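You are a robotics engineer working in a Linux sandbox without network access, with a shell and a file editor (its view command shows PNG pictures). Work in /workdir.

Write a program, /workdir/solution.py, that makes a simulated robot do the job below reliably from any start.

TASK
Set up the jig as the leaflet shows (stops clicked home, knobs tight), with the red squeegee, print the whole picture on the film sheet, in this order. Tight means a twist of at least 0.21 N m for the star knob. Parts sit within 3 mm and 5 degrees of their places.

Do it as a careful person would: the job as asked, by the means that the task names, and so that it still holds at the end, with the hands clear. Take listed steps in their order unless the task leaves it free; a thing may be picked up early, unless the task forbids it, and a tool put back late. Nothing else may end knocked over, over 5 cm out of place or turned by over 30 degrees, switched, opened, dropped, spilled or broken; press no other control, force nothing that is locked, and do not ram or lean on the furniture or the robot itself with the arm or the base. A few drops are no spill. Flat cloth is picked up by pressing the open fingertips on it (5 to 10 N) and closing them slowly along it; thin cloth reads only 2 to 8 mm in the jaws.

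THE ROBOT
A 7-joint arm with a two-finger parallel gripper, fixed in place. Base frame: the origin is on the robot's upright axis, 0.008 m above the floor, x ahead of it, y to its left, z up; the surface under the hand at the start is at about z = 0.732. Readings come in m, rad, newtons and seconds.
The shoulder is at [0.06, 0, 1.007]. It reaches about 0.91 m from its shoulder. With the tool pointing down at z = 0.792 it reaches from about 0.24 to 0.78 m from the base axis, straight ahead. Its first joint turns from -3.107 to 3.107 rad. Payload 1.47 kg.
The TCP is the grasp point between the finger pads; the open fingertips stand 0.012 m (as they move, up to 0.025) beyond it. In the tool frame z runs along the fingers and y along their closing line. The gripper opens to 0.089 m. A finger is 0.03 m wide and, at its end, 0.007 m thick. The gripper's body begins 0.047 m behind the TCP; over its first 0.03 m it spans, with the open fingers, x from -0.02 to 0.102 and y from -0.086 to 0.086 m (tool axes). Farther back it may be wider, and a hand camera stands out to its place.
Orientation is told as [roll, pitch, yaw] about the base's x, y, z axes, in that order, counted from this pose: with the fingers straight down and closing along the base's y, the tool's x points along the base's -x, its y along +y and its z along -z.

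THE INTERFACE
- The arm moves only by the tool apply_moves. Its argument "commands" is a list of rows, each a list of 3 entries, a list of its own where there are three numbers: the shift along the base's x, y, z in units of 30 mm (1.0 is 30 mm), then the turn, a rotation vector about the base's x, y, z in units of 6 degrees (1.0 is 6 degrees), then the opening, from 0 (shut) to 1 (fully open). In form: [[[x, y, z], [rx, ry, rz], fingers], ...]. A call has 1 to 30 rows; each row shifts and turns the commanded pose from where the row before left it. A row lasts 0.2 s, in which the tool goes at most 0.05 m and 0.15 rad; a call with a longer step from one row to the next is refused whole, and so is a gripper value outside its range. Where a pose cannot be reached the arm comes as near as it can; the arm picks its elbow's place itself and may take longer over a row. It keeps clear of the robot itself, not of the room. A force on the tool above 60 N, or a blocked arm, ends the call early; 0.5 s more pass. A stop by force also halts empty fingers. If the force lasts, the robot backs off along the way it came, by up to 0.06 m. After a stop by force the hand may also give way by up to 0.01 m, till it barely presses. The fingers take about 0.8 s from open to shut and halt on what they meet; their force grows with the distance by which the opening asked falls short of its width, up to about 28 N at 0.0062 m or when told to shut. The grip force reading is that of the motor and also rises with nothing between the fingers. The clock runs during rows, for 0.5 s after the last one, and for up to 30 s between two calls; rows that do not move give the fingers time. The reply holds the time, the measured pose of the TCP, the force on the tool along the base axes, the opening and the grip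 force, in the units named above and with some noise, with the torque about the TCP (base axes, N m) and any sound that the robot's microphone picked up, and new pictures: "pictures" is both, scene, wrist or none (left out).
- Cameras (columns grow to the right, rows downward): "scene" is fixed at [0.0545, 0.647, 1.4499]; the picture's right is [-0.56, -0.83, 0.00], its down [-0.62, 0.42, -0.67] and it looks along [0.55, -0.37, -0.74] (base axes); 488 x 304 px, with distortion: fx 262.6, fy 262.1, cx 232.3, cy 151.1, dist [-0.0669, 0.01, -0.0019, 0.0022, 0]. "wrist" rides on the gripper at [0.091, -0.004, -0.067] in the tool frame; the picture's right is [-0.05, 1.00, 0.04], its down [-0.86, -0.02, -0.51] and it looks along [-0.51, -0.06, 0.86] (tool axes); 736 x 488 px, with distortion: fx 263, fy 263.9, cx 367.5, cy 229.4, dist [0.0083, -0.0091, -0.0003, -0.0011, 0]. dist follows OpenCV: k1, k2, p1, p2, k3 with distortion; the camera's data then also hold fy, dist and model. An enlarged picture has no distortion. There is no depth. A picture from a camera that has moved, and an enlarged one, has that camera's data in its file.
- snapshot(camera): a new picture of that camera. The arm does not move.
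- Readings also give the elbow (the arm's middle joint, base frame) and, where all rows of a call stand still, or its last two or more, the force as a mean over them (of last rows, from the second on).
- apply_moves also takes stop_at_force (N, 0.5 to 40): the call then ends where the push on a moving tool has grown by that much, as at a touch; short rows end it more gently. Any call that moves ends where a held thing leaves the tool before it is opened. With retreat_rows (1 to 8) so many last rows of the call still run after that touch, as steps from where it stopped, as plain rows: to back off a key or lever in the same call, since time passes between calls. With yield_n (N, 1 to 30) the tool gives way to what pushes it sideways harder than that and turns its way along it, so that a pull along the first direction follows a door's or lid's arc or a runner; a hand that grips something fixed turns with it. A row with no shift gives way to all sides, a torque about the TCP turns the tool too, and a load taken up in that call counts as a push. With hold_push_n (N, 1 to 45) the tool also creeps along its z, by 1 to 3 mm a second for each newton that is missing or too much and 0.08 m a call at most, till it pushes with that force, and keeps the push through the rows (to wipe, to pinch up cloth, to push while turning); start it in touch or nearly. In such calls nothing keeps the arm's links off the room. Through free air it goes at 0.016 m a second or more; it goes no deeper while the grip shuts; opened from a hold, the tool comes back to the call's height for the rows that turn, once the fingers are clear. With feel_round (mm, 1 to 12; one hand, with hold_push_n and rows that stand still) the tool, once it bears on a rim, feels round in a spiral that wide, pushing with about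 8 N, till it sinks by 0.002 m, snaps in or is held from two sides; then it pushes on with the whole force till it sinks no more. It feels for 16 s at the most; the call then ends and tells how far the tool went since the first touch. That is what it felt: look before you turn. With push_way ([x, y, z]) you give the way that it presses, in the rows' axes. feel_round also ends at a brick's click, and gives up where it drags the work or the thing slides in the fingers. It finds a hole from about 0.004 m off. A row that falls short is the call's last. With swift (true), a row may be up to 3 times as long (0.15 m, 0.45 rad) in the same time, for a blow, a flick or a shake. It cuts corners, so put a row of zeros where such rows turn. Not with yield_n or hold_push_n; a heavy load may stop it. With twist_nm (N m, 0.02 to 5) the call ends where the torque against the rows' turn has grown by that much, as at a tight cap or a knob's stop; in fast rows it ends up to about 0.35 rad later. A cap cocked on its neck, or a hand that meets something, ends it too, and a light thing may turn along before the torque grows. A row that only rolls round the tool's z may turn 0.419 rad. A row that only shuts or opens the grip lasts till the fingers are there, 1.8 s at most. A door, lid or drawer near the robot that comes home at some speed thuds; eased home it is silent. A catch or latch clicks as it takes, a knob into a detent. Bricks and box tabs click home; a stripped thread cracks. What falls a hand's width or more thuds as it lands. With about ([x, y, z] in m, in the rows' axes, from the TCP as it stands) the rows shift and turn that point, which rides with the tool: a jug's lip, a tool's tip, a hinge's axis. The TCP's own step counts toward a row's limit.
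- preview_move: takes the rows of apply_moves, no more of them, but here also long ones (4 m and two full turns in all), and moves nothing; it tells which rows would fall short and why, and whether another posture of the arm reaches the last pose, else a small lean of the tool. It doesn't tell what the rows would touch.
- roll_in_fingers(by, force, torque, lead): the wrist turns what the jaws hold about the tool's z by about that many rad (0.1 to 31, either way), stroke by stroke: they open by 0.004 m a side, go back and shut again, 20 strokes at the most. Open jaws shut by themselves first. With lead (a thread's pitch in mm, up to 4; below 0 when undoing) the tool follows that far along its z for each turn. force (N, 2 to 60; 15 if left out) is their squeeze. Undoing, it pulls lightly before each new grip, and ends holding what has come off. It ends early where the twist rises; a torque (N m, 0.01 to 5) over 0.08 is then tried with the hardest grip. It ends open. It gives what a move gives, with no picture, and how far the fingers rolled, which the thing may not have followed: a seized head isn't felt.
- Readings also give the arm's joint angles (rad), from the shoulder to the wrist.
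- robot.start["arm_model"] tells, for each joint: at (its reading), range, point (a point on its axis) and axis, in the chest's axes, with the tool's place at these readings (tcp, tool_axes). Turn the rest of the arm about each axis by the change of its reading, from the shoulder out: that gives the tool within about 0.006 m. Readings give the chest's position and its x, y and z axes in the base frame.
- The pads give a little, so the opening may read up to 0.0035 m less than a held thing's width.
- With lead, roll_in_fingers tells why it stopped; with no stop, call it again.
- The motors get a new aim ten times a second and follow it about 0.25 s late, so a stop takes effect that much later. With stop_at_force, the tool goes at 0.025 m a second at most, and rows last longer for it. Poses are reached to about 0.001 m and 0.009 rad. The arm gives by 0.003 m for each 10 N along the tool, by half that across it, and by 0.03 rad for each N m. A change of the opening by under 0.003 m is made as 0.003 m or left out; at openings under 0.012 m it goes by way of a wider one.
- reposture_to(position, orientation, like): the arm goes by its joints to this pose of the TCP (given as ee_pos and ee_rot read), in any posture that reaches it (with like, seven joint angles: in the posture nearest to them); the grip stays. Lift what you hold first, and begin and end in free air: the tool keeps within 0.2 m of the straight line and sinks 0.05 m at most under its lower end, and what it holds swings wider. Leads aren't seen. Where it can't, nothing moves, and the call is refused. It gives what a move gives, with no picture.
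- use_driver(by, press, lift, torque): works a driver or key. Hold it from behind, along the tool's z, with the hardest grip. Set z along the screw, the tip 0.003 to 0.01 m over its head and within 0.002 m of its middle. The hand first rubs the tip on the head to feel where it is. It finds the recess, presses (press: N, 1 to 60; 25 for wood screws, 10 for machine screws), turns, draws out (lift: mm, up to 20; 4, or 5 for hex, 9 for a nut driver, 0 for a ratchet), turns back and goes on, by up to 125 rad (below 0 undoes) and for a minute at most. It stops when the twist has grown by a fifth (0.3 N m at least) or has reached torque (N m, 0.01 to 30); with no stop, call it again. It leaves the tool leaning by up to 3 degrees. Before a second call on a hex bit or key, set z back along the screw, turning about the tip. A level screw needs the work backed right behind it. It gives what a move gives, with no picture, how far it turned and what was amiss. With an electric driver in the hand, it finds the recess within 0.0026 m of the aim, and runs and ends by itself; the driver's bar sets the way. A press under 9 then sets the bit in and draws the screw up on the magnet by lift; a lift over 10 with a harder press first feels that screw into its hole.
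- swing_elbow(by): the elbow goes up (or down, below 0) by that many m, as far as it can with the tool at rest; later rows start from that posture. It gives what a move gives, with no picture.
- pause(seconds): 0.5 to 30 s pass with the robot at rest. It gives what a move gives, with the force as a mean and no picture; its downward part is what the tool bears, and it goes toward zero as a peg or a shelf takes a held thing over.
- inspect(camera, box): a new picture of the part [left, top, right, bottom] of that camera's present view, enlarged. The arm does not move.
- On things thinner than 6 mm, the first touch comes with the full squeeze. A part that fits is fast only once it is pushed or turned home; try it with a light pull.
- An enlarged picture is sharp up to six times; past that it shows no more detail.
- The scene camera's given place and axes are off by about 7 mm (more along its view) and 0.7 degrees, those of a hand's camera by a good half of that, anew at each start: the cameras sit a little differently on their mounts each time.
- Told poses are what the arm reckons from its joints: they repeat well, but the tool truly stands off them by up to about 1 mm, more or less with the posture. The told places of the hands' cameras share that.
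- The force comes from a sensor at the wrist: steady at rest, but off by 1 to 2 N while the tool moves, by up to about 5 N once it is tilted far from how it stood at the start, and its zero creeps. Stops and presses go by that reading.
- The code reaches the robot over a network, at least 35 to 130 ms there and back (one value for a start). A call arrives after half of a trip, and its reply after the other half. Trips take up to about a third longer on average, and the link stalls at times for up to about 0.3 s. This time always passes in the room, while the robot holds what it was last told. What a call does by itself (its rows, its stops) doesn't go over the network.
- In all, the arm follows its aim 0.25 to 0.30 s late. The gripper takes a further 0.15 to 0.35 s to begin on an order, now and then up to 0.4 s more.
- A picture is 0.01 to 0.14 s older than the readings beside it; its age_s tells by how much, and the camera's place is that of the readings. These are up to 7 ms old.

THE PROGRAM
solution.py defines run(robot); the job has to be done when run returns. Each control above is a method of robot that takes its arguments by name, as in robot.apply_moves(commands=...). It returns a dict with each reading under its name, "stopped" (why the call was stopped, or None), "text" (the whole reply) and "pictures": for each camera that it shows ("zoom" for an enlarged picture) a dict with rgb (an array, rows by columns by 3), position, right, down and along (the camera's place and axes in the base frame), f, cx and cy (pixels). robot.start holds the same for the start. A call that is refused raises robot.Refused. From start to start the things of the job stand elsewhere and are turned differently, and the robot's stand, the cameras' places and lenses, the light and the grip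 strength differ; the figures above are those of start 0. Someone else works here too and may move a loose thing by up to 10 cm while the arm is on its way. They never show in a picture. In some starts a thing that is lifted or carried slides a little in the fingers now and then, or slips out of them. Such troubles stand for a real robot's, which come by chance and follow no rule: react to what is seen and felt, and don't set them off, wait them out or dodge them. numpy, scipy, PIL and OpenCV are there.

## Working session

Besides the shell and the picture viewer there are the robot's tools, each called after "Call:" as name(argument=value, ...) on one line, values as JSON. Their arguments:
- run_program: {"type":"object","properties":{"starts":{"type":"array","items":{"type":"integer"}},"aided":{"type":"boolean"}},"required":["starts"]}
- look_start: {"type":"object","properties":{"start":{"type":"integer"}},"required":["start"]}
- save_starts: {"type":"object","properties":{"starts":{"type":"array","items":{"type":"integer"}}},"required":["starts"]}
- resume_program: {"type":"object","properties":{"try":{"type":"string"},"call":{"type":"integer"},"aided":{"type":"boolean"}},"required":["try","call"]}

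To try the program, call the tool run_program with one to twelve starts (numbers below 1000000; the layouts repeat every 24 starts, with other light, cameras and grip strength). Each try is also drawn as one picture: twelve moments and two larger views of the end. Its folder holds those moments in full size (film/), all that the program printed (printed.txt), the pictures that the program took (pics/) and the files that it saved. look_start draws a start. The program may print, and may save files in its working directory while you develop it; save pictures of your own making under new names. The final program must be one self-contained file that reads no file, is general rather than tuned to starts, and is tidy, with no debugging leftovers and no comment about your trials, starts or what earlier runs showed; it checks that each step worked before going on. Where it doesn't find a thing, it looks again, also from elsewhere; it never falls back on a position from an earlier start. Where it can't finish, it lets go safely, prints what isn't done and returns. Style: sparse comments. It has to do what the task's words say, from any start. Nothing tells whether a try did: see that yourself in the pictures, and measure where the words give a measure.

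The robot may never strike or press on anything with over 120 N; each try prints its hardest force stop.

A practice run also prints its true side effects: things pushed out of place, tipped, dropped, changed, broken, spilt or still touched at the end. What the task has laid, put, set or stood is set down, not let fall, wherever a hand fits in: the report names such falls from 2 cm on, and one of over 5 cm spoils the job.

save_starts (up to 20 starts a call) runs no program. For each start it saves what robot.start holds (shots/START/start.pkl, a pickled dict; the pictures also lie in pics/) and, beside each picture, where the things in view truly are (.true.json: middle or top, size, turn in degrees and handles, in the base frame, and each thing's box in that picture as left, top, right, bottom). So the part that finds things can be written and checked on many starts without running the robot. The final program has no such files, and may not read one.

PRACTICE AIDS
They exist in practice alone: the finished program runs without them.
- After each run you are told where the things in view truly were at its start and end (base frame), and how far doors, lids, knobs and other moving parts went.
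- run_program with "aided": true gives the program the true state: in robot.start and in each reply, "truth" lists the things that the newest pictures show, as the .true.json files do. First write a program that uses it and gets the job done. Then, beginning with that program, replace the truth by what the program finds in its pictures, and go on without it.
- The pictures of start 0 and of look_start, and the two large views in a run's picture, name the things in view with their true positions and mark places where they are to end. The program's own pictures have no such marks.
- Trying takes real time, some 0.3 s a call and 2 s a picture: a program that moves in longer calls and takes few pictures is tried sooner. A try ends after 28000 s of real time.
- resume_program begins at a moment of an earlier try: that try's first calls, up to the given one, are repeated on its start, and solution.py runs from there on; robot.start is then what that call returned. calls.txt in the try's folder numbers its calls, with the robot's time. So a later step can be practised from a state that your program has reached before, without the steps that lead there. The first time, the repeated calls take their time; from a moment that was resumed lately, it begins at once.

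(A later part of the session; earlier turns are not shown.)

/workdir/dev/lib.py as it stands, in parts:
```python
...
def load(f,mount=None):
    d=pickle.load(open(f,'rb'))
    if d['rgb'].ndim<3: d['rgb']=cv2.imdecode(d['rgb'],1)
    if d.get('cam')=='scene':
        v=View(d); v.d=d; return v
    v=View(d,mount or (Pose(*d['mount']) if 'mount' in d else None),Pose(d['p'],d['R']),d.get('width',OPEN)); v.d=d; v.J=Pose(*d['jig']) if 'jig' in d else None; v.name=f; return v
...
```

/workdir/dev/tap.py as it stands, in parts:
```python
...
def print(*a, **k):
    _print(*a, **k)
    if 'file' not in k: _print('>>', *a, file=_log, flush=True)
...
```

```bash
cd /workdir && cat src/f_see.py src/g_bench.py
```

```text
def ramp(x, low, high):
    return np.clip((x - low) / (high - low), 0, 1).astype(np.float32)


def shade(view, kind):
    """How much each pixel has the colour of this kind of thing, judged against the table's colour."""
    tone = np.log((cv2.GaussianBlur(view.rgb, (0, 0), 0.5 + view.f[0] / 2000) + 4) / (view.table + 4))
    red, yellow = tone[..., 0] - tone[..., 1], tone[..., 1] - tone[..., 2]
    if kind == "stop":
        return ramp(red - 0.7 * np.maximum(yellow, 0), 0.12, 0.55)
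    if kind == "squeegee":
        return ramp(red - 0.7 * np.maximum(yellow, 0), 0.08, 0.35)
    if kind == "spacer":
        return ramp(yellow - 0.8 * np.maximum(red - 0.25, 0), 0.12, 0.55)
    if kind == "bar":
        return ramp(np.minimum(-yellow - 0.3 * red, -1.3 * yellow), 0.15, 0.55)
    if kind == "screen":
        return ramp(-red - 0.4 * np.maximum(yellow, 0), -0.2, 0.3)
    light = tone.max(2).astype(np.float32)
    small = cv2.resize(light, None, fx=0.125, fy=0.125, interpolation=cv2.INTER_AREA)
    around = cv2.morphologyEx(small, cv2.MORPH_CLOSE, np.ones([int(view.f[0] / 24) | 1] * 2))
    around = np.clip(cv2.resize(cv2.GaussianBlur(around, (0, 0), 2), light.shape[::-1]), -0.35, 0.2)
    return ramp(around - light - np.clip(yellow, -0.15, 0.3) - 2 * np.maximum(np.abs(red) - 0.12, 0), 0.3, 0.8)


def flat_move(pose, x):
    return Pose(pose.p + vec(x[0], x[1], 0), rz(x[2]) @ pose.R)


def fit_outline(view, image, valid, thing, reaches, move=flat_move, spread=(1, 1, 3)):
    """Moves the thing till its outline lies on the image's edges. Returns the share of the outline that does."""
    def misses(x):
        pixels = view.project(move(start, x)(points[good]))
        return np.r_[np.sum((pixels - found[good]) * normals[good], 1), x / spread]

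    if move is flat_move and thing.kind in ("stop", "spacer") and not thing.lying:
        spread = (1, 1, 1e-6)
    start, x = thing.pose, np.zeros(len(spread))
    scale = view.f[0] / max(view.pose.local(start.p)[2], 0.03)
    for reach in reaches:
        points, normals = thing.outline(view)
        if len(points) < 20:
            return 0.0
        pixels = view.project(thing.pose(points))
        span = max(2.0, reach * scale)
        found, strength = view.find_edges(image, pixels, normals, span)
        shown = view.shows(pixels) & (view.sample(valid.view(np.uint8), pixels, cv2.INTER_NEAREST) > 0)
        good = shown & (strength * max(0.5, span / 40) > 0.02)
        if good.sum() < 15:
            return 0.0
        x = robust_fit(misses, x, 0.3 + 0.12 * span, len(x))
        thing.pose = move(start, x)
    return np.sum(np.abs(misses(x)[:-len(x)]) < max(1.0, 0.6 * MM * scale)) / max(shown.sum(), 0.3 * len(shown))


def fit_mesh(view, image, screen, reaches, move=flat_move, spread=(1, 1, 3)):
    """Fits the screen to the border of its teal area, which the walls hide in part. Returns the share that fits."""
    def misses(x):
        pixels = view.project(move(start, x)(edges[good, 0]))
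        return np.r_[np.sum((pixels - found[good]) * normals[good], 1) + x[-1], x / (*spread, 1)]

    start, x = screen.pose, np.zeros(len(spread) + 1)
    opening = centred(0.24, 0.18, 0)[:2]
    scale = view.f[0] / norm(view.pose.p - start.p)
    for reach in reaches:
        eye, parts = screen.pose.local(view.pose.p), []
        for own, other, z in ((MESH, opening, -0.012), (opening, MESH, 0.0125)):
            edges = rectangle_edges(*own, z)
            through = eye + (edges[:, 0] - eye) * (eye[2] + z) / (eye[2] - z)
            parts.append(edges[within(through[:, 0], through[:, 1], other)])
        edges, R = np.concatenate(parts), screen.pose.R
        pixels, normals = view.edge_normals(screen.pose(edges[:, 0]), edges[:, 1] @ R.T, edges[:, 2] @ R.T)
        span = max(2.0, reach * scale)
        found, strength = view.find_edges(image, pixels, normals, span)
        good = strength > 0.04
        if good.sum() < 25:
            return 0.0
        x = robust_fit(misses, x, 0.2 + 0.1 * span, len(x))
        screen.pose = move(start, x)
    return np.sum(np.abs(misses(x)[:-len(x)]) < max(1.0, MM * scale)) / max(view.shows(pixels).sum(), 0.6 * len(pixels))


def cover(view, image, valid, thing):
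    """The share of the thing that is in plain view, and how much of that has its colour."""
    mask = thing.mask(view)
    whole = view.shows(view.project(thing.pose(thing.corners))).mean()
    shown = mask & valid
    return min(whole, shown.sum() / max(mask.sum(), 1)), float(image[shown].mean()) if shown.any() else 0.0


def rests(kind, yaw):
    """The ways a round part may lie, as its axes and the height of its middle."""
    radius, height = ROUND[kind]
    if kind != "knob":
        return [(np.eye(3), height / 2)] + [(rz(yaw + k * np.pi / 3) @ ON_SIDE, radius) for k in range(3)]
    ways = [(rz(k * np.pi / 9) @ flip, height / 2) for flip in (np.eye(3), TOOL_DOWN) for k in range(3)]
    return ways + [(rz(yaw + k * np.pi / 4) @ ON_SIDE @ rz(np.pi / 6), 0.0145) for k in range(8)]


def fit_round(view, image, valid, kind, pixel, ground):
    """The round part that best explains the patch of colour at this pixel."""
    def rate(thing):
        edges = fit_outline(view, image, valid, thing, (0.005, 0.002, 0.001))
        shown, colour = cover(view, image, valid, thing)
        usual = thing.lying if kind == "stop" else thing.pose.R[2, 2] > 0.9
        thing.quality = edges * min(1, colour / 0.75) * min(1, shown / 0.7) * (1 if usual else 0.88)

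    best = None
    for axes, height in sorted(rests(kind, 0), key=lambda way: (way[0][2, 2] > 0.9) == (kind == "stop")):
        thing = Thing(kind, Pose(view.on_level(pixel, ground + height), axes))
        rate(thing)
        best = max(best or thing, thing, key=lambda t: t.quality)
        if best.quality > 0.88:
            break
    return best


def patches(plan, cell, radius):
    """Middles of the separate patches in a plan that are about as wide as a part of this radius."""
    solid = ndimage.binary_fill_holes(plan > 0.5).astype(np.uint8)
    depth = cv2.GaussianBlur(cv2.distanceTransform(solid, cv2.DIST_L2, 5), (0, 0), 0.3 * radius / cell) * cell
    peaks = (depth == ndimage.maximum_filter(depth, int(2.4 * radius / cell))) & (depth > 0.45 * radius)
    inner, outer = (cv2.GaussianBlur(plan.astype(np.float32), (0, 0), k * radius / cell) for k in (0.4, 1.5))
    return np.argwhere(peaks & (depth < 1.25 * radius) & (inner - outer > 0.25))
NEEDED = {"stop": 3, "screen": 1, "spacer": 4, "bar": 2, "knob": 4, "squeegee": 1}
BENCH = (-0.215, 0.46), (-0.74, 0.70)


class Bench:
    """What is known to be on the table."""

    def __init__(self, jig):
        self.jig = jig
        self.top = jig.raised(-PLATE_HEIGHT)
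        self.things = [Thing("jig", jig)]
        self.colours = {}

    def all(self, *kinds):
        return [t for t in self.things if t.kind in kinds]

    def loose(self, kind):
        return [t for t in self.all(kind) if not t.fixed]

    def forget(self, *things):
        self.things = [t for t in self.things if t not in things]

    def ground(self, point, but=None):
        """The height of whatever a small part at this place would rest on."""
        z = self.top.p[2]
        for thing in self.all("jig", "screen", "bar"):
            x, y, _ = thing.pose.local(point)
            for box in BOXES[thing.kind]:
                if thing is not but and np.ptp(box[0]) > 0.01 and within(x, y, box[:2]):
                    z = max(z, thing.pose.p[2] + box[2][1])
        return z

    def gap(self, points, room, skip=(), most=0.03):
        """The least distance from the points to the things, less the room that each point asks for."""
        for thing in self.things:
            if thing not in skip:
                corners = thing.pose(thing.corners)
                outside = np.maximum(corners.min(0) - points, points - corners.max(0)).max(1)
                near = outside - room < most
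                if near.any():
                    most = min(most, np.min(thing.distance(points[near]) - room[near]))
        return most

    def plain(self, view, kinds, grow=0.004):
        """The pixels that neither the hand nor things of these kinds take up."""
        valid = view.clear > 0
        for thing in self.all(*kinds):
            valid &= ~thing.mask(view, grow)
        return valid

    def balance(self, view):
        """Gives the view the table's colour, from itself or else from the last such picture that showed it."""
        pixels = np.stack(np.meshgrid(*[np.arange(4, n, 8) for n in view.size.astype(int)]), -1).reshape(-1, 2)
        x, y, _ = self.top.local(view.on_level(pixels, self.top.p[2])).T
        bare = self.plain(view, PIECES)[pixels[:, 1], pixels[:, 0]] & within(x, y, BENCH, -0.06)
        enlarged = not view.dist.any()
        if bare.sum() > 300:
            self.colours[enlarged] = np.median(view.rgb[pixels[bare, 1], pixels[bare, 0]], 0)
        view.table = self.colours.get(enlarged, self.colours.get(False, np.median(view.rgb, (0, 1))))
        return view

    def plan(self, view, image, height, cell):
        xs, ys = (np.arange(*span, cell) for span in BENCH)
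        plan, valid = view.plan(self.top.raised(height), xs, ys, image)
        eye = self.top.local(view.pose.p)
        steep = np.hypot(xs[:, None] - eye[0], ys - eye[1]) < 1.3 * (eye[2] - height)
        return plan * (valid & steep), xs, ys

    def find_leaflet(self, view):
        """Its eight drawings on white give its place."""
        u, v = (grid.ravel() for grid in np.meshgrid(np.arange(0.008, 0.28, 0.014), np.arange(-0.19, 0.195, 0.014)))
        darkness = {0.056: (1, 0.8, 0.35, 0.45), 0.178: (0.3, 0.45, 0.45, 1)}
        pattern = -sum(dark * within(u - row, v - column, centred(0.056, 0.072, 0)[:2])
                       for row in darkness for column, dark in zip((-0.142, -0.047, 0.047, 0.142), darkness[row]))
        pattern[within(u, v, ((0.017, 0.103), (-0.185, -0.1)))] = -1
        light = cv2.GaussianBlur(view.rgb.mean(2), (0, 0), view.f[0] / 80)
        slope = turn([0, -np.pi / 3, 0])

        def scores(spots, yaw, size):
            pixels = view.project(self.top(spots[:, None] + size * np.c_[u, v, 0 * u] @ (rz(yaw) @ slope).T))
            shown = view.shows(pixels) + 1e-6
            a, b = (shown * (t - np.sum(t * shown, 1, keepdims=True) / shown.sum(1, keepdims=True))
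                    for t in (view.sample(light, pixels), pattern))
            return np.sum(unit(a) * unit(b), 1) * np.minimum(shown.mean(1) / 0.7, 1)

        def misfit(x):
            return (x[3] - 1.07) ** 2 - scores(vec([x[0], x[1], 0]), *x[2:])[0]

        spots = np.array(list(itertools.product(np.arange(0.2, 0.42, 0.012), np.arange(-0.25, 0.25, 0.012), [0])))
        guesses = [np.r_[spots[scores(spots, yaw, size).argmax(), :2], yaw, size]
                   for yaw in np.arange(-0.35, 0.36, 0.07) for size in (1.0, 1.07, 1.14)]
        fit = min((minimize(misfit, x, method="Nelder-Mead") for x in sorted(guesses, key=misfit)[:3]), key=lambda r: r.fun)
        log('leaflet', fit.x, fit.fun)
        if fit.fun < -0.55:
            self.forget(*self.all("leaflet"))
            self.things.append(Thing("leaflet", self.top * Pose([*fit.x[:2], 0], rz(fit.x[2]) @ slope), size=fit.x[3]))

    def find_screen(self, view):
        """The teal mesh gives its place but for a half turn; the frame reaches farther beyond it at the ink's end."""
        def paint(x, y):
            return 1.5 * within(x + middle, y, MESH) - 0.5 * within(x + middle, y, MESH, 0.02)

        def tone(pose, xs, ys, z):
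            plan, valid = view.plan(pose.raised(z), np.linspace(*xs, 20), np.linspace(*ys, 20))
            return np.log(np.median(plan[valid], 0) + 4) if valid.mean() > 0.25 else np.full(3, np.nan)

        def doubt(pose):
            wood = np.nanmean([tone(pose, (-0.1, 0.1), (s * 0.096, s * 0.11), 0.0125) for s in (-1, 1)], 0)
            off = tone(pose, (0.128, 0.14), (-0.1, 0.1), 0.0125) - wood
            return 0.25 * abs(off.mean()) + norm(np.diff(off))

        middle = np.mean(MESH[0])
        image = shade(view, "screen")
        plan, xs, ys = self.plan(view, (ramp(image, 0.55, 0.85) - 0.3) * self.plain(view, ("bar", "leaflet")), 0.01, 0.005)
        score, x, y, yaw = best_match(plan, xs, ys, paint, 0.175, np.radians(np.arange(0, 180, 3)))
        if score < 0.2:
            return None
        fits = []
        for flip in (0, np.pi):
            pose = self.top * Pose([x, y, 0.0125], rz(yaw + flip)) * Pose([-middle, 0, 0])
            if within(x, y, PLATE):
                pose = pose.raised(PLATE_HEIGHT + STRIP_HEIGHT)
            fits.append(Thing("screen", pose))
            fits[-1].quality = fit_mesh(view, image, fits[-1], (0.02, 0.008, 0.003, 0.002))
        doubts = [doubt(fit.pose) for fit in fits]
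        screen = fits[int(doubts[1] < doubts[0])]
        screen.way_known = abs(doubts[0] - doubts[1]) > 0.05
        log('screen', score, doubts, [f.quality for f in fits])
        return screen

    def find_squeegee(self, views):
        """Only its top shows red at that height from every side."""
        def paint(x, y):
            top = BOXES["squeegee"][0][:2]
            return 1.4 * within(x, y, top) - 0.4 * within(x, y, top, 0.012)

        images = [shade(view, "squeegee") for view in views]
        red, seen = 1, 0
        for view, image in zip(views, images):
            plan, xs, ys = self.plan(view, image + 1, 0.1, 0.003)
            red, seen = np.minimum(red, np.where(plan > 0, plan - 1, 1)), seen + (plan > 0)
        score, x, y, yaw = best_match(red * (seen > 1), xs, ys, paint, 0.1, np.radians(np.arange(-90, 90, 2)))
        if score > 0.3:
            self.forget(*self.all("squeegee", "holder"))
            place = self.top * Pose([x, y, 0], rz(yaw))
            self.things += [Thing("squeegee", place.raised(0.057), score), Thing("holder", place)]

    def spot_round(self, view, image, valid, kind):
        radius, height = ROUND[kind]
        middle = 0.6 * height
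        plan, xs, ys = self.plan(view, image * valid, middle, 0.0015)
        for i, j in patches(plan, 0.0015, radius)[:30]:
            spot = self.top([xs[i], ys[j], middle])
            pixel = view.project(spot)
            if not any(t.fixed and t.mask(view, 0.004)[int(pixel[1]), int(pixel[0])] for t in self.all(kind)):
                grounds = {self.ground(view.on_level(pixel, spot[2] + h)) for h in (0, PLATE_HEIGHT, 0.046)}
                fits = [fit_round(view, image, valid, kind, pixel, ground) for ground in grounds]
                fits = [t for t, ground in zip(fits, grounds) if abs(self.ground(t.pose.p) - ground) < 0.004]
                yield from sorted(fits, key=lambda t: -t.quality)[:1]

    def spot_bars(self, view, image, valid):
        def paint(x, y):
            return 1.5 * within(x, y, top) - 0.5 * within(x, y, top, 0.006)

        top = BOXES["bar"][0][:2]
        plan, xs, ys = self.plan(view, ((image - 0.5) * valid).astype(np.float32), 0.009, 0.003)
        for thing in self.all("bar"):
            if thing.fixed:
                plan[self.plan(view, thing.mask(view, 0.005).astype(np.float32), 0.009, 0.003)[0] > 0] = 0
        for _ in range(2):
            if (plan > 0).sum() < 300:
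                return
            _, x, y, yaw = best_match(plan + 0.6 * np.maximum(plan, 0), xs, ys, paint, 0.125, np.radians(np.arange(0, 180, 3)))
            bar = Thing("bar", self.top * Pose([x, y, 0.0045], rz(yaw)))
            edges = fit_outline(view, image, valid, bar, (0.008, 0.003, 0.002))
            shown, colour = cover(view, image, valid, bar)
            bar.quality = edges * min(1, colour / 0.8) * min(1, shown / 0.8)
            yield bar
            q = (np.stack(np.meshgrid(xs, ys, [0], indexing="ij"), -1)[:, :, 0] - [x, y, 0]) @ rz(yaw)
            plan[within(q[..., 0], q[..., 1], top, 0.003)] = -0.5

    def update(self, view, kinds=("bar", "stop", "spacer", "knob")):
        """Takes in what the view shows of the loose parts, and drops those that it shows to be gone."""
        valid = self.plain(view, ("squeegee", "holder", "leaflet"))
        for kind in kinds:
            image = shade(view, kind)
            found = self.spot_bars(view, image, valid) if kind == "bar" else self.spot_round(view, image, valid, kind)
            seen = []
            for new in [t for t in found if t.quality > 0.62]:
                same = [t for t in self.all(kind) if norm((t.pose.p - new.pose.p)[:2]) < (0.03 if kind == "bar" else 0.014)]
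                old = same[0] if same else new
                if not same:
                    self.things.append(new)
                elif not old.fixed and (new.quality > old.quality or new.quality > 0.8 and norm(old.pose.p - new.pose.p) > 0.004):
                    self.shift(old, new)
                seen.append(old)
            for old in self.loose(kind):
                if old not in seen:
                    nearer = [t.mask(view) for t in self.things if t is not old and t.kind != "bar"]
                    shown, colour = cover(view, image, valid & ~np.any(nearer, 0), old)
                    if shown > 0.45 and colour < (0.6 if kind == "bar" else 0.3):
                        self.forget(old)

    @staticmethod
    def shift(old, new):
        """Gives a known thing its newly measured pose, keeping which way round it is."""
        axis = 0 if old.kind == "bar" else 2
        agree = old.pose.R[:, axis] @ new.pose.R[:, axis]
        old.way_known &= abs(agree) > 0.9 and norm(old.pose.p - new.pose.p) < 0.014
        flip = np.diag([-1.0, -1, 1]) if old.kind == "bar" else np.diag([1.0, -1, -1])
        old.pose = Pose(new.pose.p, new.pose.R @ flip) if agree < 0 and old.kind in ("stop", "bar") else new.pose
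        old.quality = new.quality
```

```bash
cd /workdir && cat src/h_hand.py src/i_grip.py src/k_eye.py src/m_job.py
```

```text
def skin(near, far, gap):
    """Points on the surface between two rectangles across the tool's z, each as ((x0, x1), (y0, y1), z)."""
    low, high = (np.array([[r[0][k], r[1][k], r[2]] for r in (near, far)]) for k in (0, 1))
    spans = np.r_[np.abs(high - low).max(0)[:2], max(norm(low[1] - low[0]), norm(high[1] - high[0]))]
    s = np.stack(np.meshgrid(*[np.linspace(0, 1, int(span / gap) + 2) for span in spans]), -1).reshape(-1, 3)
    s = s[np.any((s == 0) | (s == 1), 1)]
    low, high = (ends[0] + s[:, 2:] * (ends[1] - ends[0]) for ends in (low, high))
    return low + s * (high - low)


class Hand:
    """The hand as points in the tool frame; the fourth column is the room that each should be given."""

    def __init__(self, bracket):
        def roomy(points, room):
            return np.c_[points, np.full(len(points), room)]

        def both(x, y):
            return (-x, x), (-y, y)

        body = np.r_[skin((*both(0.025, 0.05), -0.047), (*both(0.038, 0.05), -0.153), 0.008),
                     skin(((-0.056, -0.03), (-0.018, 0.018), -0.081), ((-0.056, -0.03), (-0.018, 0.018), -0.12), 0.008),
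                     bracket(skin((*both(0.014, 0.014), 0), (*both(0.014, 0.014), -0.028), 0.007))]
        stalk = np.linspace([0.035, 0, -0.12], bracket([0, 0, -0.014]), 12)
        wrist = rings((40, -155), (56, -168), (45, -185), (48, -205), (48, -225), (48, -245), (48, -265), (35, -290), sides=24)
        self.rigid = np.r_[roomy(body, 0.005), roomy(stalk, 0.014), roomy(wrist, 0.012)]
        self.known = {}

    def points(self, width):
        width = round(width, 3)
        if width not in self.known:
            tip, h = tip_reach(width), width / 2
            pad, back = ((-0.0155, 0.0155), (h, h + 0.007)), ((-0.009, 0.009), (h, h + 0.0145))
            finger = np.r_[skin(((-0.013, 0.013), pad[1], tip), (*pad, tip - 0.0025), 0.003),
                           skin((*pad, tip - 0.0025), (*pad, tip - 0.041), 0.004),
                           skin((*back, tip - 0.008), (*back, tip - 0.041), 0.005)]
            knee = h + 0.052 - 0.22 * h
            links = np.r_[skin(((-0.015, 0.015), (h + 0.002, h + 0.016), tip - 0.041),
                               ((-0.015, 0.015), (0.014 + 0.45 * h, 0.03 + 0.65 * h), -0.047), 0.006),
                          skin(((-0.007, 0.007), (h + 0.005, h + 0.018), tip - 0.045),
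                               ((-0.007, 0.007), (h + 0.02, knee), tip - 0.072), 0.006),
                          skin(((-0.007, 0.007), (0.04, knee), tip - 0.072), ((-0.007, 0.007), (0.04, knee), tip - 0.09), 0.008)]
            side = np.r_[np.c_[finger, np.zeros(len(finger))], np.c_[links, np.full(len(links), 0.002)]]
            self.known[width] = np.r_[side, side * [1, -1, 1, 1], self.rigid]
        return self.known[width]


def pinch(point, yaw, lean, width, below, aside=0.0):
    """The tool's pose that has the point amid the pads, with their lowest corner that far below it."""
    R, slant = tool_axes(yaw, lean), max(abs(lean), 1e-6)
    forward = level(yaw) if lean <= 0 else -level(yaw)
    front = min(below / np.tan(slant), 0.031 / np.cos(slant) - below * np.tan(slant))
    corner = point - below * UP - forward * (front - below * np.tan(slant)) / 2
    return Pose(corner + aside * level(yaw) - R @ vec(-0.0155 if lean > 0 else 0.0155, 0, tip_reach(width)), R)
class Grip:
    """A way to hold a thing: `hold` is the thing's pose in the tool frame."""

    def __init__(self, thing, tool, width, cost):
        self.hold, self.width, self.cost = tool.inv() * thing.pose, width, cost
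        self.opening = width + 0.014

    def tool(self, pose):
        return pose * self.hold.inv()


def plain_grips(thing, leans):
    """Grips from above, with the hand leaning by these angles about its closing line."""
    pose, both = thing.pose, vec(0, np.pi)
    if thing.kind == "screen":
        ways = [(pose([0, y, 0.001]), pose.yaw + both, 0.025, 0.009, (0, -0.015, 0.015, -0.03, 0.03), 0) for y in (-0.1025, 0.1025)]
        ways.append((pose([-0.1325, 0, 0.001]), pose.yaw + both + np.pi / 2, 0.025, 0.009, (0,), 0.5))
    elif thing.kind == "bar":
        ways = [(pose.p, pose.yaw + both, 0.04, 0.003, (0, -0.01, 0.01, -0.02, 0.02, -0.035, 0.035), 0)]
    elif thing.kind == "squeegee":
        ways = [(pose([0, 0, 0.033]), pose.yaw + both + np.pi / 2, 0.022, 0.016, (0,), 0)]
    elif thing.lying:
        radius, height = ROUND[thing.kind]
        yaws = heading(pose.R[:, 2]) + both
        ways = [(pose.p, yaws, 2 * radius, radius - 0.002, (0, -0.006, 0.006, -0.011, 0.011), 0),
                (pose.p, yaws + np.pi / 2, height, radius - 0.003, (0, -0.006, 0.006, -0.011, 0.011), 0.3)]
    elif thing.kind == "knob":
        ways = [(pose([0, 0, 0.007]), pose.yaw + np.arange(6) * np.pi / 3, 0.029, 0.009, (0,), 0)]
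    else:
        radius, height = ROUND[thing.kind]
        ways = [(pose.p + (height / 2 - 0.008) * UP, np.arange(12) * np.pi / 6, 2 * radius, 0.008, (0, -0.008, 0.008), 0)]
    return [Grip(thing, pinch(point, yaw, lean, width, below, aside), width, cost + abs(lean) + 25 * abs(aside))
            for point, yaws, width, below, asides, cost in ways for yaw in yaws for aside in asides for lean in leans]


def raising_grips(thing):
    """Slanting grips on a lying part, from which a quarter turn of the wrist stands it up."""
    radius, height = ROUND[thing.kind]
    pose, yaw = thing.pose, heading(thing.pose.R[:, 2])
    point = pose([0, 0, height / 2 - 0.007])
    return [Grip(thing, pinch(point, yaw + flip, lean, 2 * radius, radius - 0.0012), 2 * radius, cost)
            for flip, lean, cost in ((0, 1.0, 0), (0, 0.87, 0.2), (np.pi, -0.52, 0.3))]
class Eye:
    def __init__(self, arm):
        self.arm = arm
        self.mount = Pose()
        self.lens = View(arm.robot.start["pictures"]["wrist"], None, arm.pose)
        self.bracket = arm.pose.inv() * self.lens.told

    def camera(self, tool):
        return tool * self.bracket * self.mount

    def tool_for(self, place, axes):
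        """The tool's pose that puts the camera at this place."""
        return Pose(place - axes @ (self.bracket * self.mount).p, axes)

    def look(self):
        picture = self.arm.robot.snapshot(camera="wrist")["pictures"]["wrist"]
        return View(picture, self.mount, self.arm.pose, self.arm.width)

    def zoom(self, point, radius):
        pixels = self.lens.project(point + radius * np.r_[np.eye(3), -np.eye(3)], self.camera(self.arm.pose))
        size = self.lens.size
        half = size / 2 * np.clip((np.ptp(pixels, axis=0) / size).max(), 1 / 6, 0.95)
        middle = np.clip(pixels.mean(0), half, size - half)
        box = [int(v) for v in np.r_[middle - half, middle + half]]
        picture = self.arm.robot.inspect(camera="wrist", box=box)["pictures"]["zoom"]
        return View(picture, self.mount, self.arm.pose, self.arm.width)
class Mover:
    """Moving over the table without touching anything."""

    def __init__(self, robot):
        self.robot = robot
        self.arm = Arm(robot)
        self.kin = self.arm.kin
        self.eye = Eye(self.arm)
        self.hand = Hand(self.eye.bracket)
        self.jig = self.bench = None
        self.table = 0.75
        self.held = self.hold = None

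    def outline(self, width, held=None, hold=None):
        """The points of the hand, and of what it holds, in the tool frame."""
        points = self.hand.points(width)
        if held is None:
            return points
        extra = hold(held.points())
        return np.r_[points, np.c_[extra, np.zeros(len(extra))]]

    def room(self, tool, points, skip=(), floor=0.0):
        """The gap that these points of the hand leave to the things and to a floor that high above the table."""
        placed = tool(points[:, :3])
        above = np.min(placed[:, 2] - points[:, 3]) - self.table - floor
        if self.bench is None or above < 0:
            return above - 0.12
        return self.bench.gap(placed, points[:, 3], (self.held, *skip))

    def reach(self, tool, margin=0.12):
        """The joint angles for the pose if the arm gets there with its forearm clear, else None."""
        q = self.kin.solve(tool, margin)
        if q is None or self.bench is None:
            return q
        _, points, axes = self.kin.forward(q)
        wrist = points[4] + axes[4] * ((points[5] - points[4]) @ axes[4])
        forearm = np.linspace(wrist, wrist + axes[4] * ((points[3] - wrist) @ axes[4]), 12)
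        clear = wrist[2] > self.table + 0.08 and self.bench.gap(forearm, np.full(12, 0.075), [self.held]) > 0
        return q if clear else None

    def way(self, goal, step, swing):
        """Straight up, across at the lowest height that is clear, and straight down."""
        arm = self.arm
        points = self.outline(max(arm.width, arm.opening), self.held, self.hold)
        for top in min(arm.aim.p[2], goal.p[2]) + np.arange(0, 0.42, 0.015):
            a, b = (pose.raised(max(0.0, top - pose.p[2])) for pose in (arm.aim, goal))
            if all(self.room(pose, points, floor=0.035) > 0.01 for pose in [a, b] + arm.arc(a, b, 0.015, 0.1)):
                up = arm.line(arm.aim, a, step) + [a] if top > arm.aim.p[2] else []
                down = [b] + arm.line(b, goal, step) if top > goal.p[2] else []
                return up + arm.arc(a, b, step, swing) + down
        raise Failed("no clear way")

    def travel(self, goal):
        step, swing = (0.025, 0.1) if self.held else (0.04, 0.13)
        stopped = self.arm.follow(self.way(goal, step, swing), 1)
        if stopped == OUT_OF_REACH:
            high = self.table + 0.3
            self.arm.move(self.arm.aim.raised(max(0.0, high - self.arm.aim.p[2])))
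            self.arm.reposture(goal.raised(max(0.0, high - goal.p[2])))
            stopped = self.arm.follow(self.way(goal, step, swing), 1)
        if stopped or norm(self.arm.pose.p - goal.p) > 0.008:
            raise Failed(f"the arm did not arrive ({stopped})")


class Looker(Mover):
    """Finding the things."""

    def look(self):
        view = self.eye.look()
        return self.bench.balance(view) if self.bench else view

    def zoom(self, point, radius):
        return self.bench.balance(self.eye.zoom(point, radius))

    def hover(self, place):
        """Puts the camera there, looking down."""
        bearing = self.kin.bearing(place)
        for lean, roll in itertools.product((0.45, 0.2, 0.0, 0.7, -0.2), (0, 1.2, -1.2, 2.4, -2.4)):
            tool = self.eye.tool_for(place, tool_axes(bearing + np.pi + roll, lean))
            if self.room(tool, self.hand.points(OPEN), floor=0.04) > 0.015 and self.reach(tool, 0.2) is not None:
                self.arm.opening = OPEN
                return self.travel(tool)
        raise Failed("no pose to look from")

    def look_down(self, place):
        self.hover(place)
        return self.look()

    def find_jig(self):
        z = 0.758
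        hints = [spot_jig(view, z) for view in (View(self.robot.start["pictures"]["scene"]), self.eye.lens)]
        spots = [pose.p for _, pose in sorted(hints, key=lambda hint: -hint[0])]
        spots += [self.kin.shoulder + 0.45 * level(bearing) for bearing in (0.3, -0.4, 1.0, -1.1)]
        for spot in spots:
            view = self.look_down(vec(spot[0], spot[1], z + 0.36))
            guess = spot_jig(view, z)[1]
            fits = [fit_jig([view], guess * flip, Pose(), (8, 4, 2)) for flip in (Pose(), Pose([-0.016, 0, 0], rz(np.pi)))]
            jig, mount, share = max(fits, key=lambda fit: fit[2])
            views = self.calibrate(view, jig) if share > 0.85 else None
            if views:
                return views
        raise Failed("the jig is not to be seen")

    def calibrate(self, first, jig):
        """Pictures from all round fix both the jig's pose and the camera's true place on the hand."""
        views = [first]
        self.table = jig.p[2] - PLATE_HEIGHT
        yaw = self.kin.bearing(jig.p) + np.pi
        for roll, x, y, h, lean in ((-1.4, 0.02, 0.05, 0.16, 0), (-2.5, 0.06, -0.03, 0.16, 0), (-0.1, 0.03, 0, 0.18, -0.2),
                                    (1.4, 0.02, -0.05, 0.16, 0), (2.5, 0.05, 0.03, 0.16, 0)):
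            tool = Pose(jig([x, y, h]), tool_axes(yaw + roll, lean))
            if self.kin.solve(tool) is not None:
                self.travel(tool)
                views.append(self.look())
        jig, mount, share = fit_jig(views, jig, Pose(), (10, 4, 2, 2))
        log('jig', share, jig.p, jig.yaw, turn_of(jig.R), mount.p, turn_of(mount.R))
        if share < 0.85:
            return None
        self.jig, self.eye.mount = Pose(jig.p, rz(jig.yaw)), mount
        self.table = jig.p[2] - PLATE_HEIGHT
        self.bench = Bench(self.jig)
        return [self.bench.balance(view) for view in views]

    def find_leaflet(self):
        for roll, y in ((2.75, 0.03), (2.5, -0.03), (-2.6, 0)):
            place = self.jig([0.04, y, 0.28])
            tool = Pose(place, tool_axes(self.kin.bearing(place) + np.pi + roll, -0.5))
            if not self.bench.all("leaflet") and self.reach(tool) is not None:
                self.travel(tool)
                self.bench.find_leaflet(self.look())
        if not self.bench.all("leaflet"):
            raise Failed("the leaflet is not to be seen")

    def survey(self):
        first = self.find_jig()[0]
        self.find_leaflet()
        places = ((0.05, 0.37), (0.25, -0.12), (0.22, -0.40), (-0.06, -0.45), (-0.14, -0.18))
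        views = [first] + [self.look_down(self.jig([x, y, 0.31])) for x, y in places]
        self.bench.find_squeegee(views)
        screen = self.bench.find_screen(views[1])
        if screen:
            self.bench.things.append(screen)
        for view in views:
            self.bench.update(view)
```

```bash
cd /workdir && cat src/n_handle.py dev/tap.py dev/dbg.py dev/x1.py dev/lib.py
```

```text
LEANS = (0, 0.25, -0.25, 0.5, -0.5, 0.8)


class Handler(Looker):
    """Taking things and putting them down."""

    def strain(self, tool, points, skip, least):
        """What it costs to have the hand there, as tight places and stretched joints do."""
        room = self.room(tool, points, skip)
        q = self.reach(tool) if room > least else None
        if q is None or self.kin.solve(tool.raised(0.05)) is None:
            return np.inf
        return 200 * max(0.0, 0.006 - room) + 0.05 * abs(q[6]) + max(0.0, 0.7 - q[3]) + 2 * max(0.0, 0.35 - abs(q[5]))

    def effort(self, thing, grip):
        """What it costs to take the thing with this grip; sets how wide the fingers open for it."""
        for slack, extra in ((0.014, 0), (0.007, 0.4)):
            cost = self.strain(grip.tool(thing.pose), self.hand.points(grip.width + slack), [thing], 0.002)
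            if cost < np.inf:
                grip.opening = grip.width + slack
                return grip.cost + cost + extra
        return np.inf

    def choose(self, thing, grips, places, most=3.0):
        """The best grip and place that go together, or None. places(grip) gives poses for the thing."""
        best = None
        for grip in sorted(grips, key=lambda g: g.cost):
            effort = self.effort(thing, grip) if grip.cost < most else np.inf
            for place in places(grip) if effort < most else ():
                cost = effort + self.strain(grip.tool(place), self.hand.points(grip.width + 0.009), [thing], 0.0015)
                if cost < most:
                    most, best = cost, (grip, place)
        return best

    def turned(self, grip, pose, count=12):
        """The pose turned about the upright in steps that square the hand with the jig."""
        first = self.jig.yaw - split(grip.tool(pose).R)[0]
        return [Pose(pose.p, rz(first + k * 2 * np.pi / count) @ pose.R) for k in range(count)]

    def free_spots(self, thing):
        """Bare places of the table within easy reach, the best first."""
        spots = []
        for x, y in itertools.product(np.arange(-0.12, 0.32, 0.025), np.arange(-0.6, 0.55, 0.025)):
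            spot = self.bench.top([x, y, 0])
            if 0.3 < self.kin.radius(spot) < 0.68:
                gap = self.bench.gap(spot[None], np.zeros(1), [thing], 0.08)
                if gap > 0.035:
                    spots.append((0.1 * norm(spot - thing.pose.p) + 0.1 * abs(self.kin.radius(spot) - 0.5) - gap, spot))
        return [spot for _, spot in sorted(spots, key=lambda s: s[0])]

    def refit(self, thing):
        """Measures the thing anew from close by."""
        view = self.zoom(thing.pose.p, 0.04)
        image, valid = shade(view, thing.kind), self.bench.plain(view, ("squeegee", "holder"), 0.001)
        new = Thing(thing.kind, thing.pose)
        share = fit_outline(view, image, valid, new, (0.005, 0.002, 0.001))
        shown, colour = cover(view, image, valid, new)
        log('refit', share, shown, colour, (new.pose.p - thing.pose.p) * 1000, turn_of(new.pose.R @ thing.pose.R.T))
        if share < 0.6 or colour < 0.6:
            raise Failed(f"the {thing.kind} is not where it was")
        thing.pose = new.pose

    def take(self, thing, grip):
        arm = self.arm
        arm.opening = grip.opening
        self.travel(grip.tool(thing.pose).raised(0.04))
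        self.refit(thing)
        tool = grip.tool(thing.pose)
        arm.follow(arm.line(arm.aim, tool.raised(0.03)) + arm.line(tool.raised(0.03), tool.raised(0.02)))
        if arm.move(tool, 0.005, rest=1, stop_at_force=6) and arm.pose.p[2] > tool.p[2] + 0.003:
            raise Failed(f"the fingers met something beside the {thing.kind}")
        arm.jaws(0.0)
        if not -0.005 < arm.width - grip.width < 0.003:
            raise Failed(f"the fingers missed the {thing.kind}")
        self.held, self.hold = thing, arm.pose.inv() * thing.pose
        self.hold.p[1] = grip.hold.p[1]

    def release(self, slack=0.007):
        thing = self.held
        thing.pose = self.arm.pose * self.hold
        self.arm.jaws(self.arm.width + slack + 0.002)
        self.held = None
        return thing

    def set_down(self, place):
        tool = place * self.hold.inv()
        self.travel(tool.raised(0.012))
        self.arm.move(tool.raised(-0.003), 0.003, stop_at_force=4)
        self.release().pose = place

    def make_room(self, thing, wanted):
        """Moves the thing to a bare place where one of the wanted grips can be taken."""
        rise = thing.pose.p[2] - self.bench.ground(thing.pose.p, thing)
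        for spot in self.free_spots(thing)[:40]:
            old, places = thing.pose, []
            for k in range(12):
                thing.pose = Pose(spot + rise * UP, rz(k * np.pi / 6) @ old.R)
                if any(self.effort(thing, grip) < 0.4 for grip in wanted(thing)):
                    places.append(thing.pose)
            thing.pose = old
            plan = places and self.choose(thing, plain_grips(thing, LEANS), lambda grip: places)
            if plan:
                self.take(thing, plan[0])
                return self.set_down(plan[1])
        raise Failed(f"no way to take the {thing.kind}")


import sys, traceback
np.set_printoptions(suppress=True, precision=4, linewidth=200)
_log = open('log.txt', 'w')
G = {'n': 0, 'truth': None, 'job': None}
def log(*a):
    print(*a, file=_log, flush=True)
_print = print
def print(*a, **k):
    _print(*a, **k)
    if 'file' not in k: _print('>>', *a, file=_log, flush=True)
class Tap:
    def __init__(s, r):
        s.r = r; s.start = r.start; s.Refused = r.Refused; G['truth'] = r.start.get('truth')
    def __getattr__(s, name):
        def call(**kw):
            G['n'] += 1
            who = '/'.join(f.name for f in traceback.extract_stack()[:-1] if f.filename == __file__ and f.name not in ('run', '_run', 'follow', '<lambda>'))
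            try: d = getattr(s.r, name)(**kw)
            except s.Refused as e:
                log(G['n'], who, name, 'REFUSED', e); raise
            if 'truth' in d: G['truth'] = d['truth']
            job = G['job']
            if 'ee_pos' in d:
                J = getattr(job, 'jig', None) or Pose()
                known = ('time_s', 'ee_', 'force:', 'ft_', 'grip_', 'grasp_', 'joint', 'elbow', 'chest')
                extra = [l for l in d['text'].splitlines() if not l.startswith(known)]
                o = {k: (len(v) if k == 'commands' else np.round(v, 3).tolist()) for k, v in kw.items()}
                log(G['n'], f"{d['time_s']:.0f}s", who, '' if name == 'apply_moves' else name, ' '.join(f'{k[:7]}={v}' for k, v in o.items()), 'p', (J.local(d['ee_pos']) * 1000).round(1), 'r', d['ee_rot'],
                    'F', (np.array(d['force']) @ J.R).round(1), 'T', (np.array(d['ft_torque']) @ J.R).round(2), f"w{d['grip_width']*1000:.1f} g{d['grasp_force']}", 'q', np.round(d['joint angles'], 1), *extra)
            for cam, pic in (d.get('pictures') or {}).items():
                a = job.arm; m = job.eye.mount; J = getattr(job, 'jig', None) or Pose()
                nm = f"i{G['n']:04d}"
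                pickle.dump(dict(pic, rgb=cv2.imencode('.jpg', pic['rgb'], [cv2.IMWRITE_JPEG_QUALITY, 98, cv2.IMWRITE_JPEG_SAMPLING_FACTOR, cv2.IMWRITE_JPEG_SAMPLING_FACTOR_444])[1], p=a.pose.p, R=a.pose.R, width=a.width, q=a.joints, mount=(m.p, m.R), jig=(J.p, J.R), truth=d.get('truth'), who=who, cam=kw.get('camera'), kind=cam), open(nm + '.pkl', 'wb'))
                log(G['n'], who, 'PIC', nm)
            return d
        return call
def save_state(w, name):
    d = dict(jig=(w.jig.p, w.jig.R), mount=(w.eye.mount.p, w.eye.mount.R), colours=w.bench.colours, aim=(w.arm.aim.p, w.arm.aim.R), opening=w.arm.opening, n=G['n'],
             things=[(t.kind, t.pose.p, t.pose.R, t.quality, np.abs(t.corners).max() / np.abs(np.concatenate(PIECES[t.kind])).max(), t.fixed, t.way_known) for t in w.bench.things],
             start={k: v for k, v in w.robot.start.items()})
    pickle.dump(d, open(name + '.state', 'wb')); log('STATE', name, 'after call', G['n'])
def load_state(robot, blob, cls=None):
    d = pickle.loads(blob); r = Tap(robot); now = r.start; r.start = d['start']
    w = G['job'] = (cls or Work)(r); w.arm.read(now if 'ee_pos' in now else r.pause(seconds=0.5)); w.arm.aim = Pose(*d['aim']); w.arm.opening = d['opening']; G['n'] += d['n']
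    w.jig = Pose(*d['jig']); w.table = w.jig.p[2] - PLATE_HEIGHT; w.eye.mount = Pose(*d['mount']); w.bench = Bench(w.jig); w.bench.colours = d['colours']; w.bench.things = []
    for k, p, R, q, size, f, wk in d['things']:
        t = Thing(k, Pose(p, R), q, size); t.fixed, t.way_known = f, wk; w.bench.things.append(t)
    return w
def truth_of(t):
    c = [x for x in G['truth'] or [] if x['name'].endswith(t.kind)]
    return min(c, key=lambda x: norm(x['centre'] - t.pose.p)) if c else None
def scene_zoom(w, p, half=41):
    S = View(w.robot.start['pictures']['scene']); c = S.project(p)
    w.robot.inspect(camera='scene', box=[int(c[0] - half), int(c[1] - half * .63), int(c[0] + half), int(c[1] + half * .63)])


import pickle, time
def true_jig(truth):
    f = [t for t in truth if t['name'] == 'film sheet'][0]
    c = np.array(f['own_corners']); e = c[2] + c[3] - c[0] - c[1]
    return Pose(c.mean(0), rz(heading(e))) * Pose([0.008, 0, 0])
class Work(Handler):
    def refit(s,t):
        if t.kind in ROUND: return Handler.refit(s,t)
        v=s.look(); p=t.pose.p; log(fit_outline(v,shade(v,t.kind),v.clear>0,t,(0.005,0.002,0.001)),truth_of(t),p,t.pose.p)
def jt(w,t):
    x=truth_of(t); log('TRUTH',t.kind,(w.jig.local(x['centre'])*1000).round(1),x['yaw']-np.degrees(w.jig.yaw),x['tilt'],x['foot_top_z'],{k:v for k,v in x.items() if k not in('centre','yaw','tilt','foot_top_z','size','name','box')})
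def run(robot):
    w=load_state(robot,open('/workdir/runs/015_start0/s4.state','rb').read()); arm=w.arm; J=w.jig; B=w.bench
    G['n']=118; arm.aim=arm.pose
    for t in B.things: t.pose.p[2]+=0.00065
    w.table+=0.00065; B.top.p[2]+=0.00065
    t=min(B.loose('spacer'),key=lambda t:norm(t.pose.p-J.p-[-.05,0,0])); t.pose=Pose(J(STUDS[2])+0.0135*UP); t.fixed=True
    for st in STUDS[3:]:
        t=min(B.loose('spacer'),key=lambda t:norm(t.pose.p-J.p-[-.1,-.1,0])); stud=J(st)
        grip,place=w.choose(t,plain_grips(t,(0,)),lambda g:w.turned(g,Pose(stud+UP*0.0135),4))
        w.take(t,grip); P=place*w.hold.inv(); log('hold',w.hold.p); w.zoom(t.pose.p,0.025)
        w.travel(P.raised(0.058)); w.zoom(stud+UP*0.06,0.03); log('err',(arm.pose.p-arm.aim.p)*1000)
        arm.move(P.raised(-0.003),0.004,stop_at_force=8); log('z',arm.pose.p[2]-P.p[2])
        w.release(); t.fixed=True; arm.move(arm.aim.raised(0.05)); w.zoom(stud+UP*0.03,0.03); jt(w,t)
    t=min(B.loose('bar'),key=lambda t:norm(t.pose.p-J.p))
    grip,place=w.choose(t,plain_grips(t,(0,)),lambda g:[J*Pose([0,-0.127,0.0325],rz(a)) for a in (0,np.pi)])
    w.take(t,grip); P=place*w.hold.inv(); log('hold',w.hold.p,w.hold.R); w.look()
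    w.travel(P.raised(0.032)); w.look(); w.zoom(arm.pose([0.085,0,0.025]),0.02); jt(w,t)
    arm.move(P.raised(-0.003),0.004,stop_at_force=8); log('z',arm.pose.p[2]-P.p[2]); w.look(); w.zoom(arm.pose([0.085,0,0.025]),0.02)
    w.release(); t.fixed=True; arm.move(arm.aim.raised(0.06)); w.look(); jt(w,t)
    t=min(B.loose('knob'),key=lambda t:norm(t.pose.p-J.p)); stud=J(STUDS[2])
    grip,place=w.choose(t,plain_grips(t,(0,)),lambda g:w.turned(g,Pose(stud+UP*0.063)))
    w.take(t,grip); P=place*w.hold.inv(); log('hold',w.hold.p); w.zoom(t.pose.p,0.025)
    w.travel(P.raised(0.02)); w.zoom(stud+UP*0.06,0.03)
    arm.move(P.raised(-0.008),0.004,stop_at_force=5); log('z',arm.pose.p[2]-P.p[2]); w.zoom(stud+UP*0.06,0.03); t.pose=place; jt(w,t)
    save_state(w,'s6')
    for i in range(4):
        r=arm.read(w.robot.roll_in_fingers(by=31,force=15,torque=0.3,lead=1.0)); w.zoom(stud+UP*0.05,0.03); jt(w,t)
        if r['stopped']: break
    arm.aim=arm.pose; w.held=None; t.fixed=True
    arm.move(arm.aim.raised(0.03))
    save_state(w,'s7')
import glob,sys,os,json
for _f in sorted(glob.glob('/workdir/src/*.py'))+['/workdir/dev/dbg.py']:
    exec(compile(open(_f).read(),_f,'exec'))
np.set_printoptions(suppress=True,precision=4,linewidth=180)
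def load(f,mount=None):
    d=pickle.load(open(f,'rb'))
    if d['rgb'].ndim<3: d['rgb']=cv2.imdecode(d['rgb'],1)
    if d.get('cam')=='scene':
        v=View(d); v.d=d; return v
    v=View(d,mount or (Pose(*d['mount']) if 'mount' in d else None),Pose(d['p'],d['R']),d.get('width',OPEN)); v.d=d; v.J=Pose(*d['jig']) if 'jig' in d else None; v.name=f; return v
def show(ims,nc=1,out='/workdir/v/a.png'):
    ims=[np.clip(i if i.ndim==3 else np.dstack([i]*3),0,255).astype(np.uint8)[:,:,::-1] for i in ims]
    h=max(i.shape[0] for i in ims); w=max(i.shape[1] for i in ims)
    ims=[np.pad(i,((0,h-i.shape[0]),(0,w-i.shape[1]),(0,0))) for i in ims]
    while len(ims)%nc: ims.append(ims[0]*0)
    cv2.imwrite(out,np.vstack([np.hstack(ims[i:i+nc]) for i in range(0,len(ims),nc)]))
def dots(im,px,c=(0,255,0),r=1):
    for p in np.reshape(px,(-1,2)): cv2.circle(im,tuple(int(v) for v in np.round(np.clip(p,-9999,9999)*16)),int(r*16),c,-1,cv2.LINE_AA,4)
    return im
def views(run): return [load(f) for f in sorted(glob.glob(f'/workdir/runs/{run}/i*.pkl'))]
def grid(v,F,hx,hy,cell,g=0.01,gain=1.4):
    xs=np.arange(-round(hx/cell),round(hx/cell)+1)*cell; ys=np.arange(-round(hy/cell),round(hy/cell)+1)*cell
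    im=v.plan(F,xs,ys)[0]*gain
    for i,x in enumerate(xs):
        if abs(wrap(x,g))<cell/2: im[i,::(6 if abs(x)>1e-6 else 2)]=(0,255,0)
    for i,x in enumerate(ys):
        if abs(wrap(x,g))<cell/2: im[::(6 if abs(x)>1e-6 else 2),i]=(0,255,0)
    return im
def tr(v,name): return [t for t in v.d['truth'] if name in t['name']]
def tpose(t): return Pose(t['centre'],rz(np.radians(t['yaw'])))
def offline(path,cls):
    cwd=os.getcwd(); os.chdir('/tmp'); exec(open('/workdir/dev/tap.py').read(),globals()); os.chdir(cwd)
    globals()['log']=_print; globals()['print']=_print
    blob=open(path,'rb').read()
    class R: start=pickle.loads(blob)['start']; Refused=ValueError
    return load_state(R,blob,cls)
```

```bash
cd /workdir; ls runs; cat dev/l.sh dev/p.py; ls runs/017_start0 | head -40; nproc; free -g
```

```text
002_start1
004_start0
005_start0
007_start0
007_start3
007_start9
008_start1
008_start10
008_start2
008_start4
008_start5
008_start6
008_start7
008_start8
009_start0
010_start0
011_start0
012_start0
013_start0
014_start0
015_start0
016_start0
017_start0
#!/bin/bash
# l.sh [run] [lines]
r=${1:-$(ls /workdir/runs | tail -1)}
grep -v ' PIC ' /workdir/runs/$r/log.txt | sed -e 's/the force on the tool changed by as much as was asked.*/FORCE/; s/mean force/mF/; s/  */ /g; s/\[ /[/g; s/command=/n/; s/ r \[[^]]*\]//; s/ q \[[^]]*\]//' | cut -c1-${3:-260} | tail -${2:-60}
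exec(open('/workdir/dev/lib.py').read())
# p.py run ncols width [numbers]
run=sys.argv[1] if sys.argv[1]!='-' else sorted(os.listdir('/workdir/runs'))[-1]
fs=sorted(glob.glob(f'/workdir/runs/{run}/i*.pkl'))
def wanted(n): return any((int(a.split('-')[0])<=n<=int(a.split('-')[-1])) for a in sys.argv[4:])
if sys.argv[4:]: fs=[f for f in fs if wanted(int(f[-8:-4]))]
W=int(sys.argv[3]); out=[]
for f in fs:
    im=load(f).rgb; im=cv2.resize(im,(W,int(W*im.shape[0]/im.shape[1])),interpolation=cv2.INTER_AREA); im=255*(im/255)**0.75
    im=np.ascontiguousarray(im.astype(np.uint8)); cv2.putText(im,f[-8:-4],(3,14),0,0.5,(255,255,0),1); out.append(im)
show(out,int(sys.argv[2]))
calls.txt
film
film.png
i0120.pkl
i0124.pkl
i0126.pkl
i0130.pkl
i0132.pkl
i0136.pkl
i0138.pkl
i0139.pkl
i0141.pkl
i0142.pkl
i0145.pkl
i0147.pkl
i0151.pkl
i0153.pkl
i0155.pkl
i0157.pkl
i0159.pkl
i0161.pkl
log.txt
pics
printed.txt
s6.state
s7.state
solution.py
2
               total        used        free      shared  buff/cache   available
Mem:               3           0           3           0           0           3
Swap:              0           0           0
```

View /workdir/start0/pics/000_scene.png

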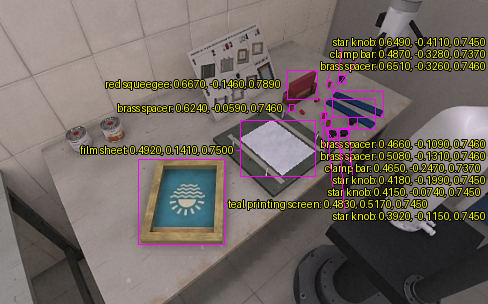

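```bash
cd /workdir && ls v; ls runs/002_start1/pics | head -30; ls runs/004_start0/pics runs/005_start0/pics | head -60; python3 - <<'E'
import pickle
d=pickle.load(open('runs/017_start0/i0161.pkl','rb'))
d=pickle.load(open('runs/008_start1/'+sorted([f for f in __import__('os').listdir('runs/008_start1') if f.endswith('pkl')])[-3],'rb'))
for t in d['truth']:
    if 'squee' in t['name'] or 'screen' in t['name'] or 'film' in t['name']: print(t)
E
```

```text
a.png
all.txt
b.png
scene0.png
scene1.png
wrist0.png
wrist1.png
000_scene.json
000_scene.png
000_wrist.json
000_wrist.png
runs/004_start0/pics:
000_scene.json
000_scene.png
000_wrist.json
000_wrist.png
002_wrist.json
002_wrist.png
003_zoom.json
003_zoom.png
004_zoom.json
004_zoom.png
007_wrist.json
007_wrist.png
009_wrist.json
009_wrist.png
012_wrist.json
012_wrist.png

runs/005_start0/pics:
000_scene.json
000_scene.png
000_wrist.json
000_wrist.png
002_wrist.json
002_wrist.png
003_zoom.json
003_zoom.png
004_zoom.json
004_zoom.png
005_zoom.json
005_zoom.png
006_zoom.json
006_zoom.png
007_zoom.json
007_zoom.png
008_zoom.json
008_zoom.png
009_zoom.json
009_zoom.png
010_zoom.json
010_zoom.png
011_zoom.json
011_zoom.png
012_zoom.json
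012_zoom.png
015_wrist.json
015_wrist.png
016_zoom.json
016_zoom.png
017_zoom.json
017_zoom.png
018_zoom.json
018_zoom.png
019_zoom.json
019_zoom.png
020_zoom.json
020_zoom.png
022_wrist.json
022_wrist.png
023_zoom.json
{'name': 'teal printing screen', 'centre': [0.556, 0.544, 0.762], 'size': [0.23, 0.29, 0.025], 'yaw': -3.0, 'tilt': 0, 'foot_top_z': [0.75, 0.775]}
{'name': 'red squeegee', 'centre': [0.734, -0.168, 0.807], 'size': [0.15, 0.098, 0.022], 'yaw': -88.0, 'tilt': 90, 'foot_top_z': [0.758, 0.856]}
{'name': 'film sheet', 'centre': [0.569, 0.126, 0.768], 'corners': [[0.683, 0.045, 0.768], [0.676, 0.215, 0.768], [0.456, 0.206, 0.768], [0.463, 0.036, 0.768]], 'top_z': 0.769, 'own_corners': [[0.456, 0.206, 0.768], [0.463, 0.036, 0.768], [0.683, 0.045, 0.768], [0.676, 0.215, 0.768]], 'lies_open': 1.0}
```

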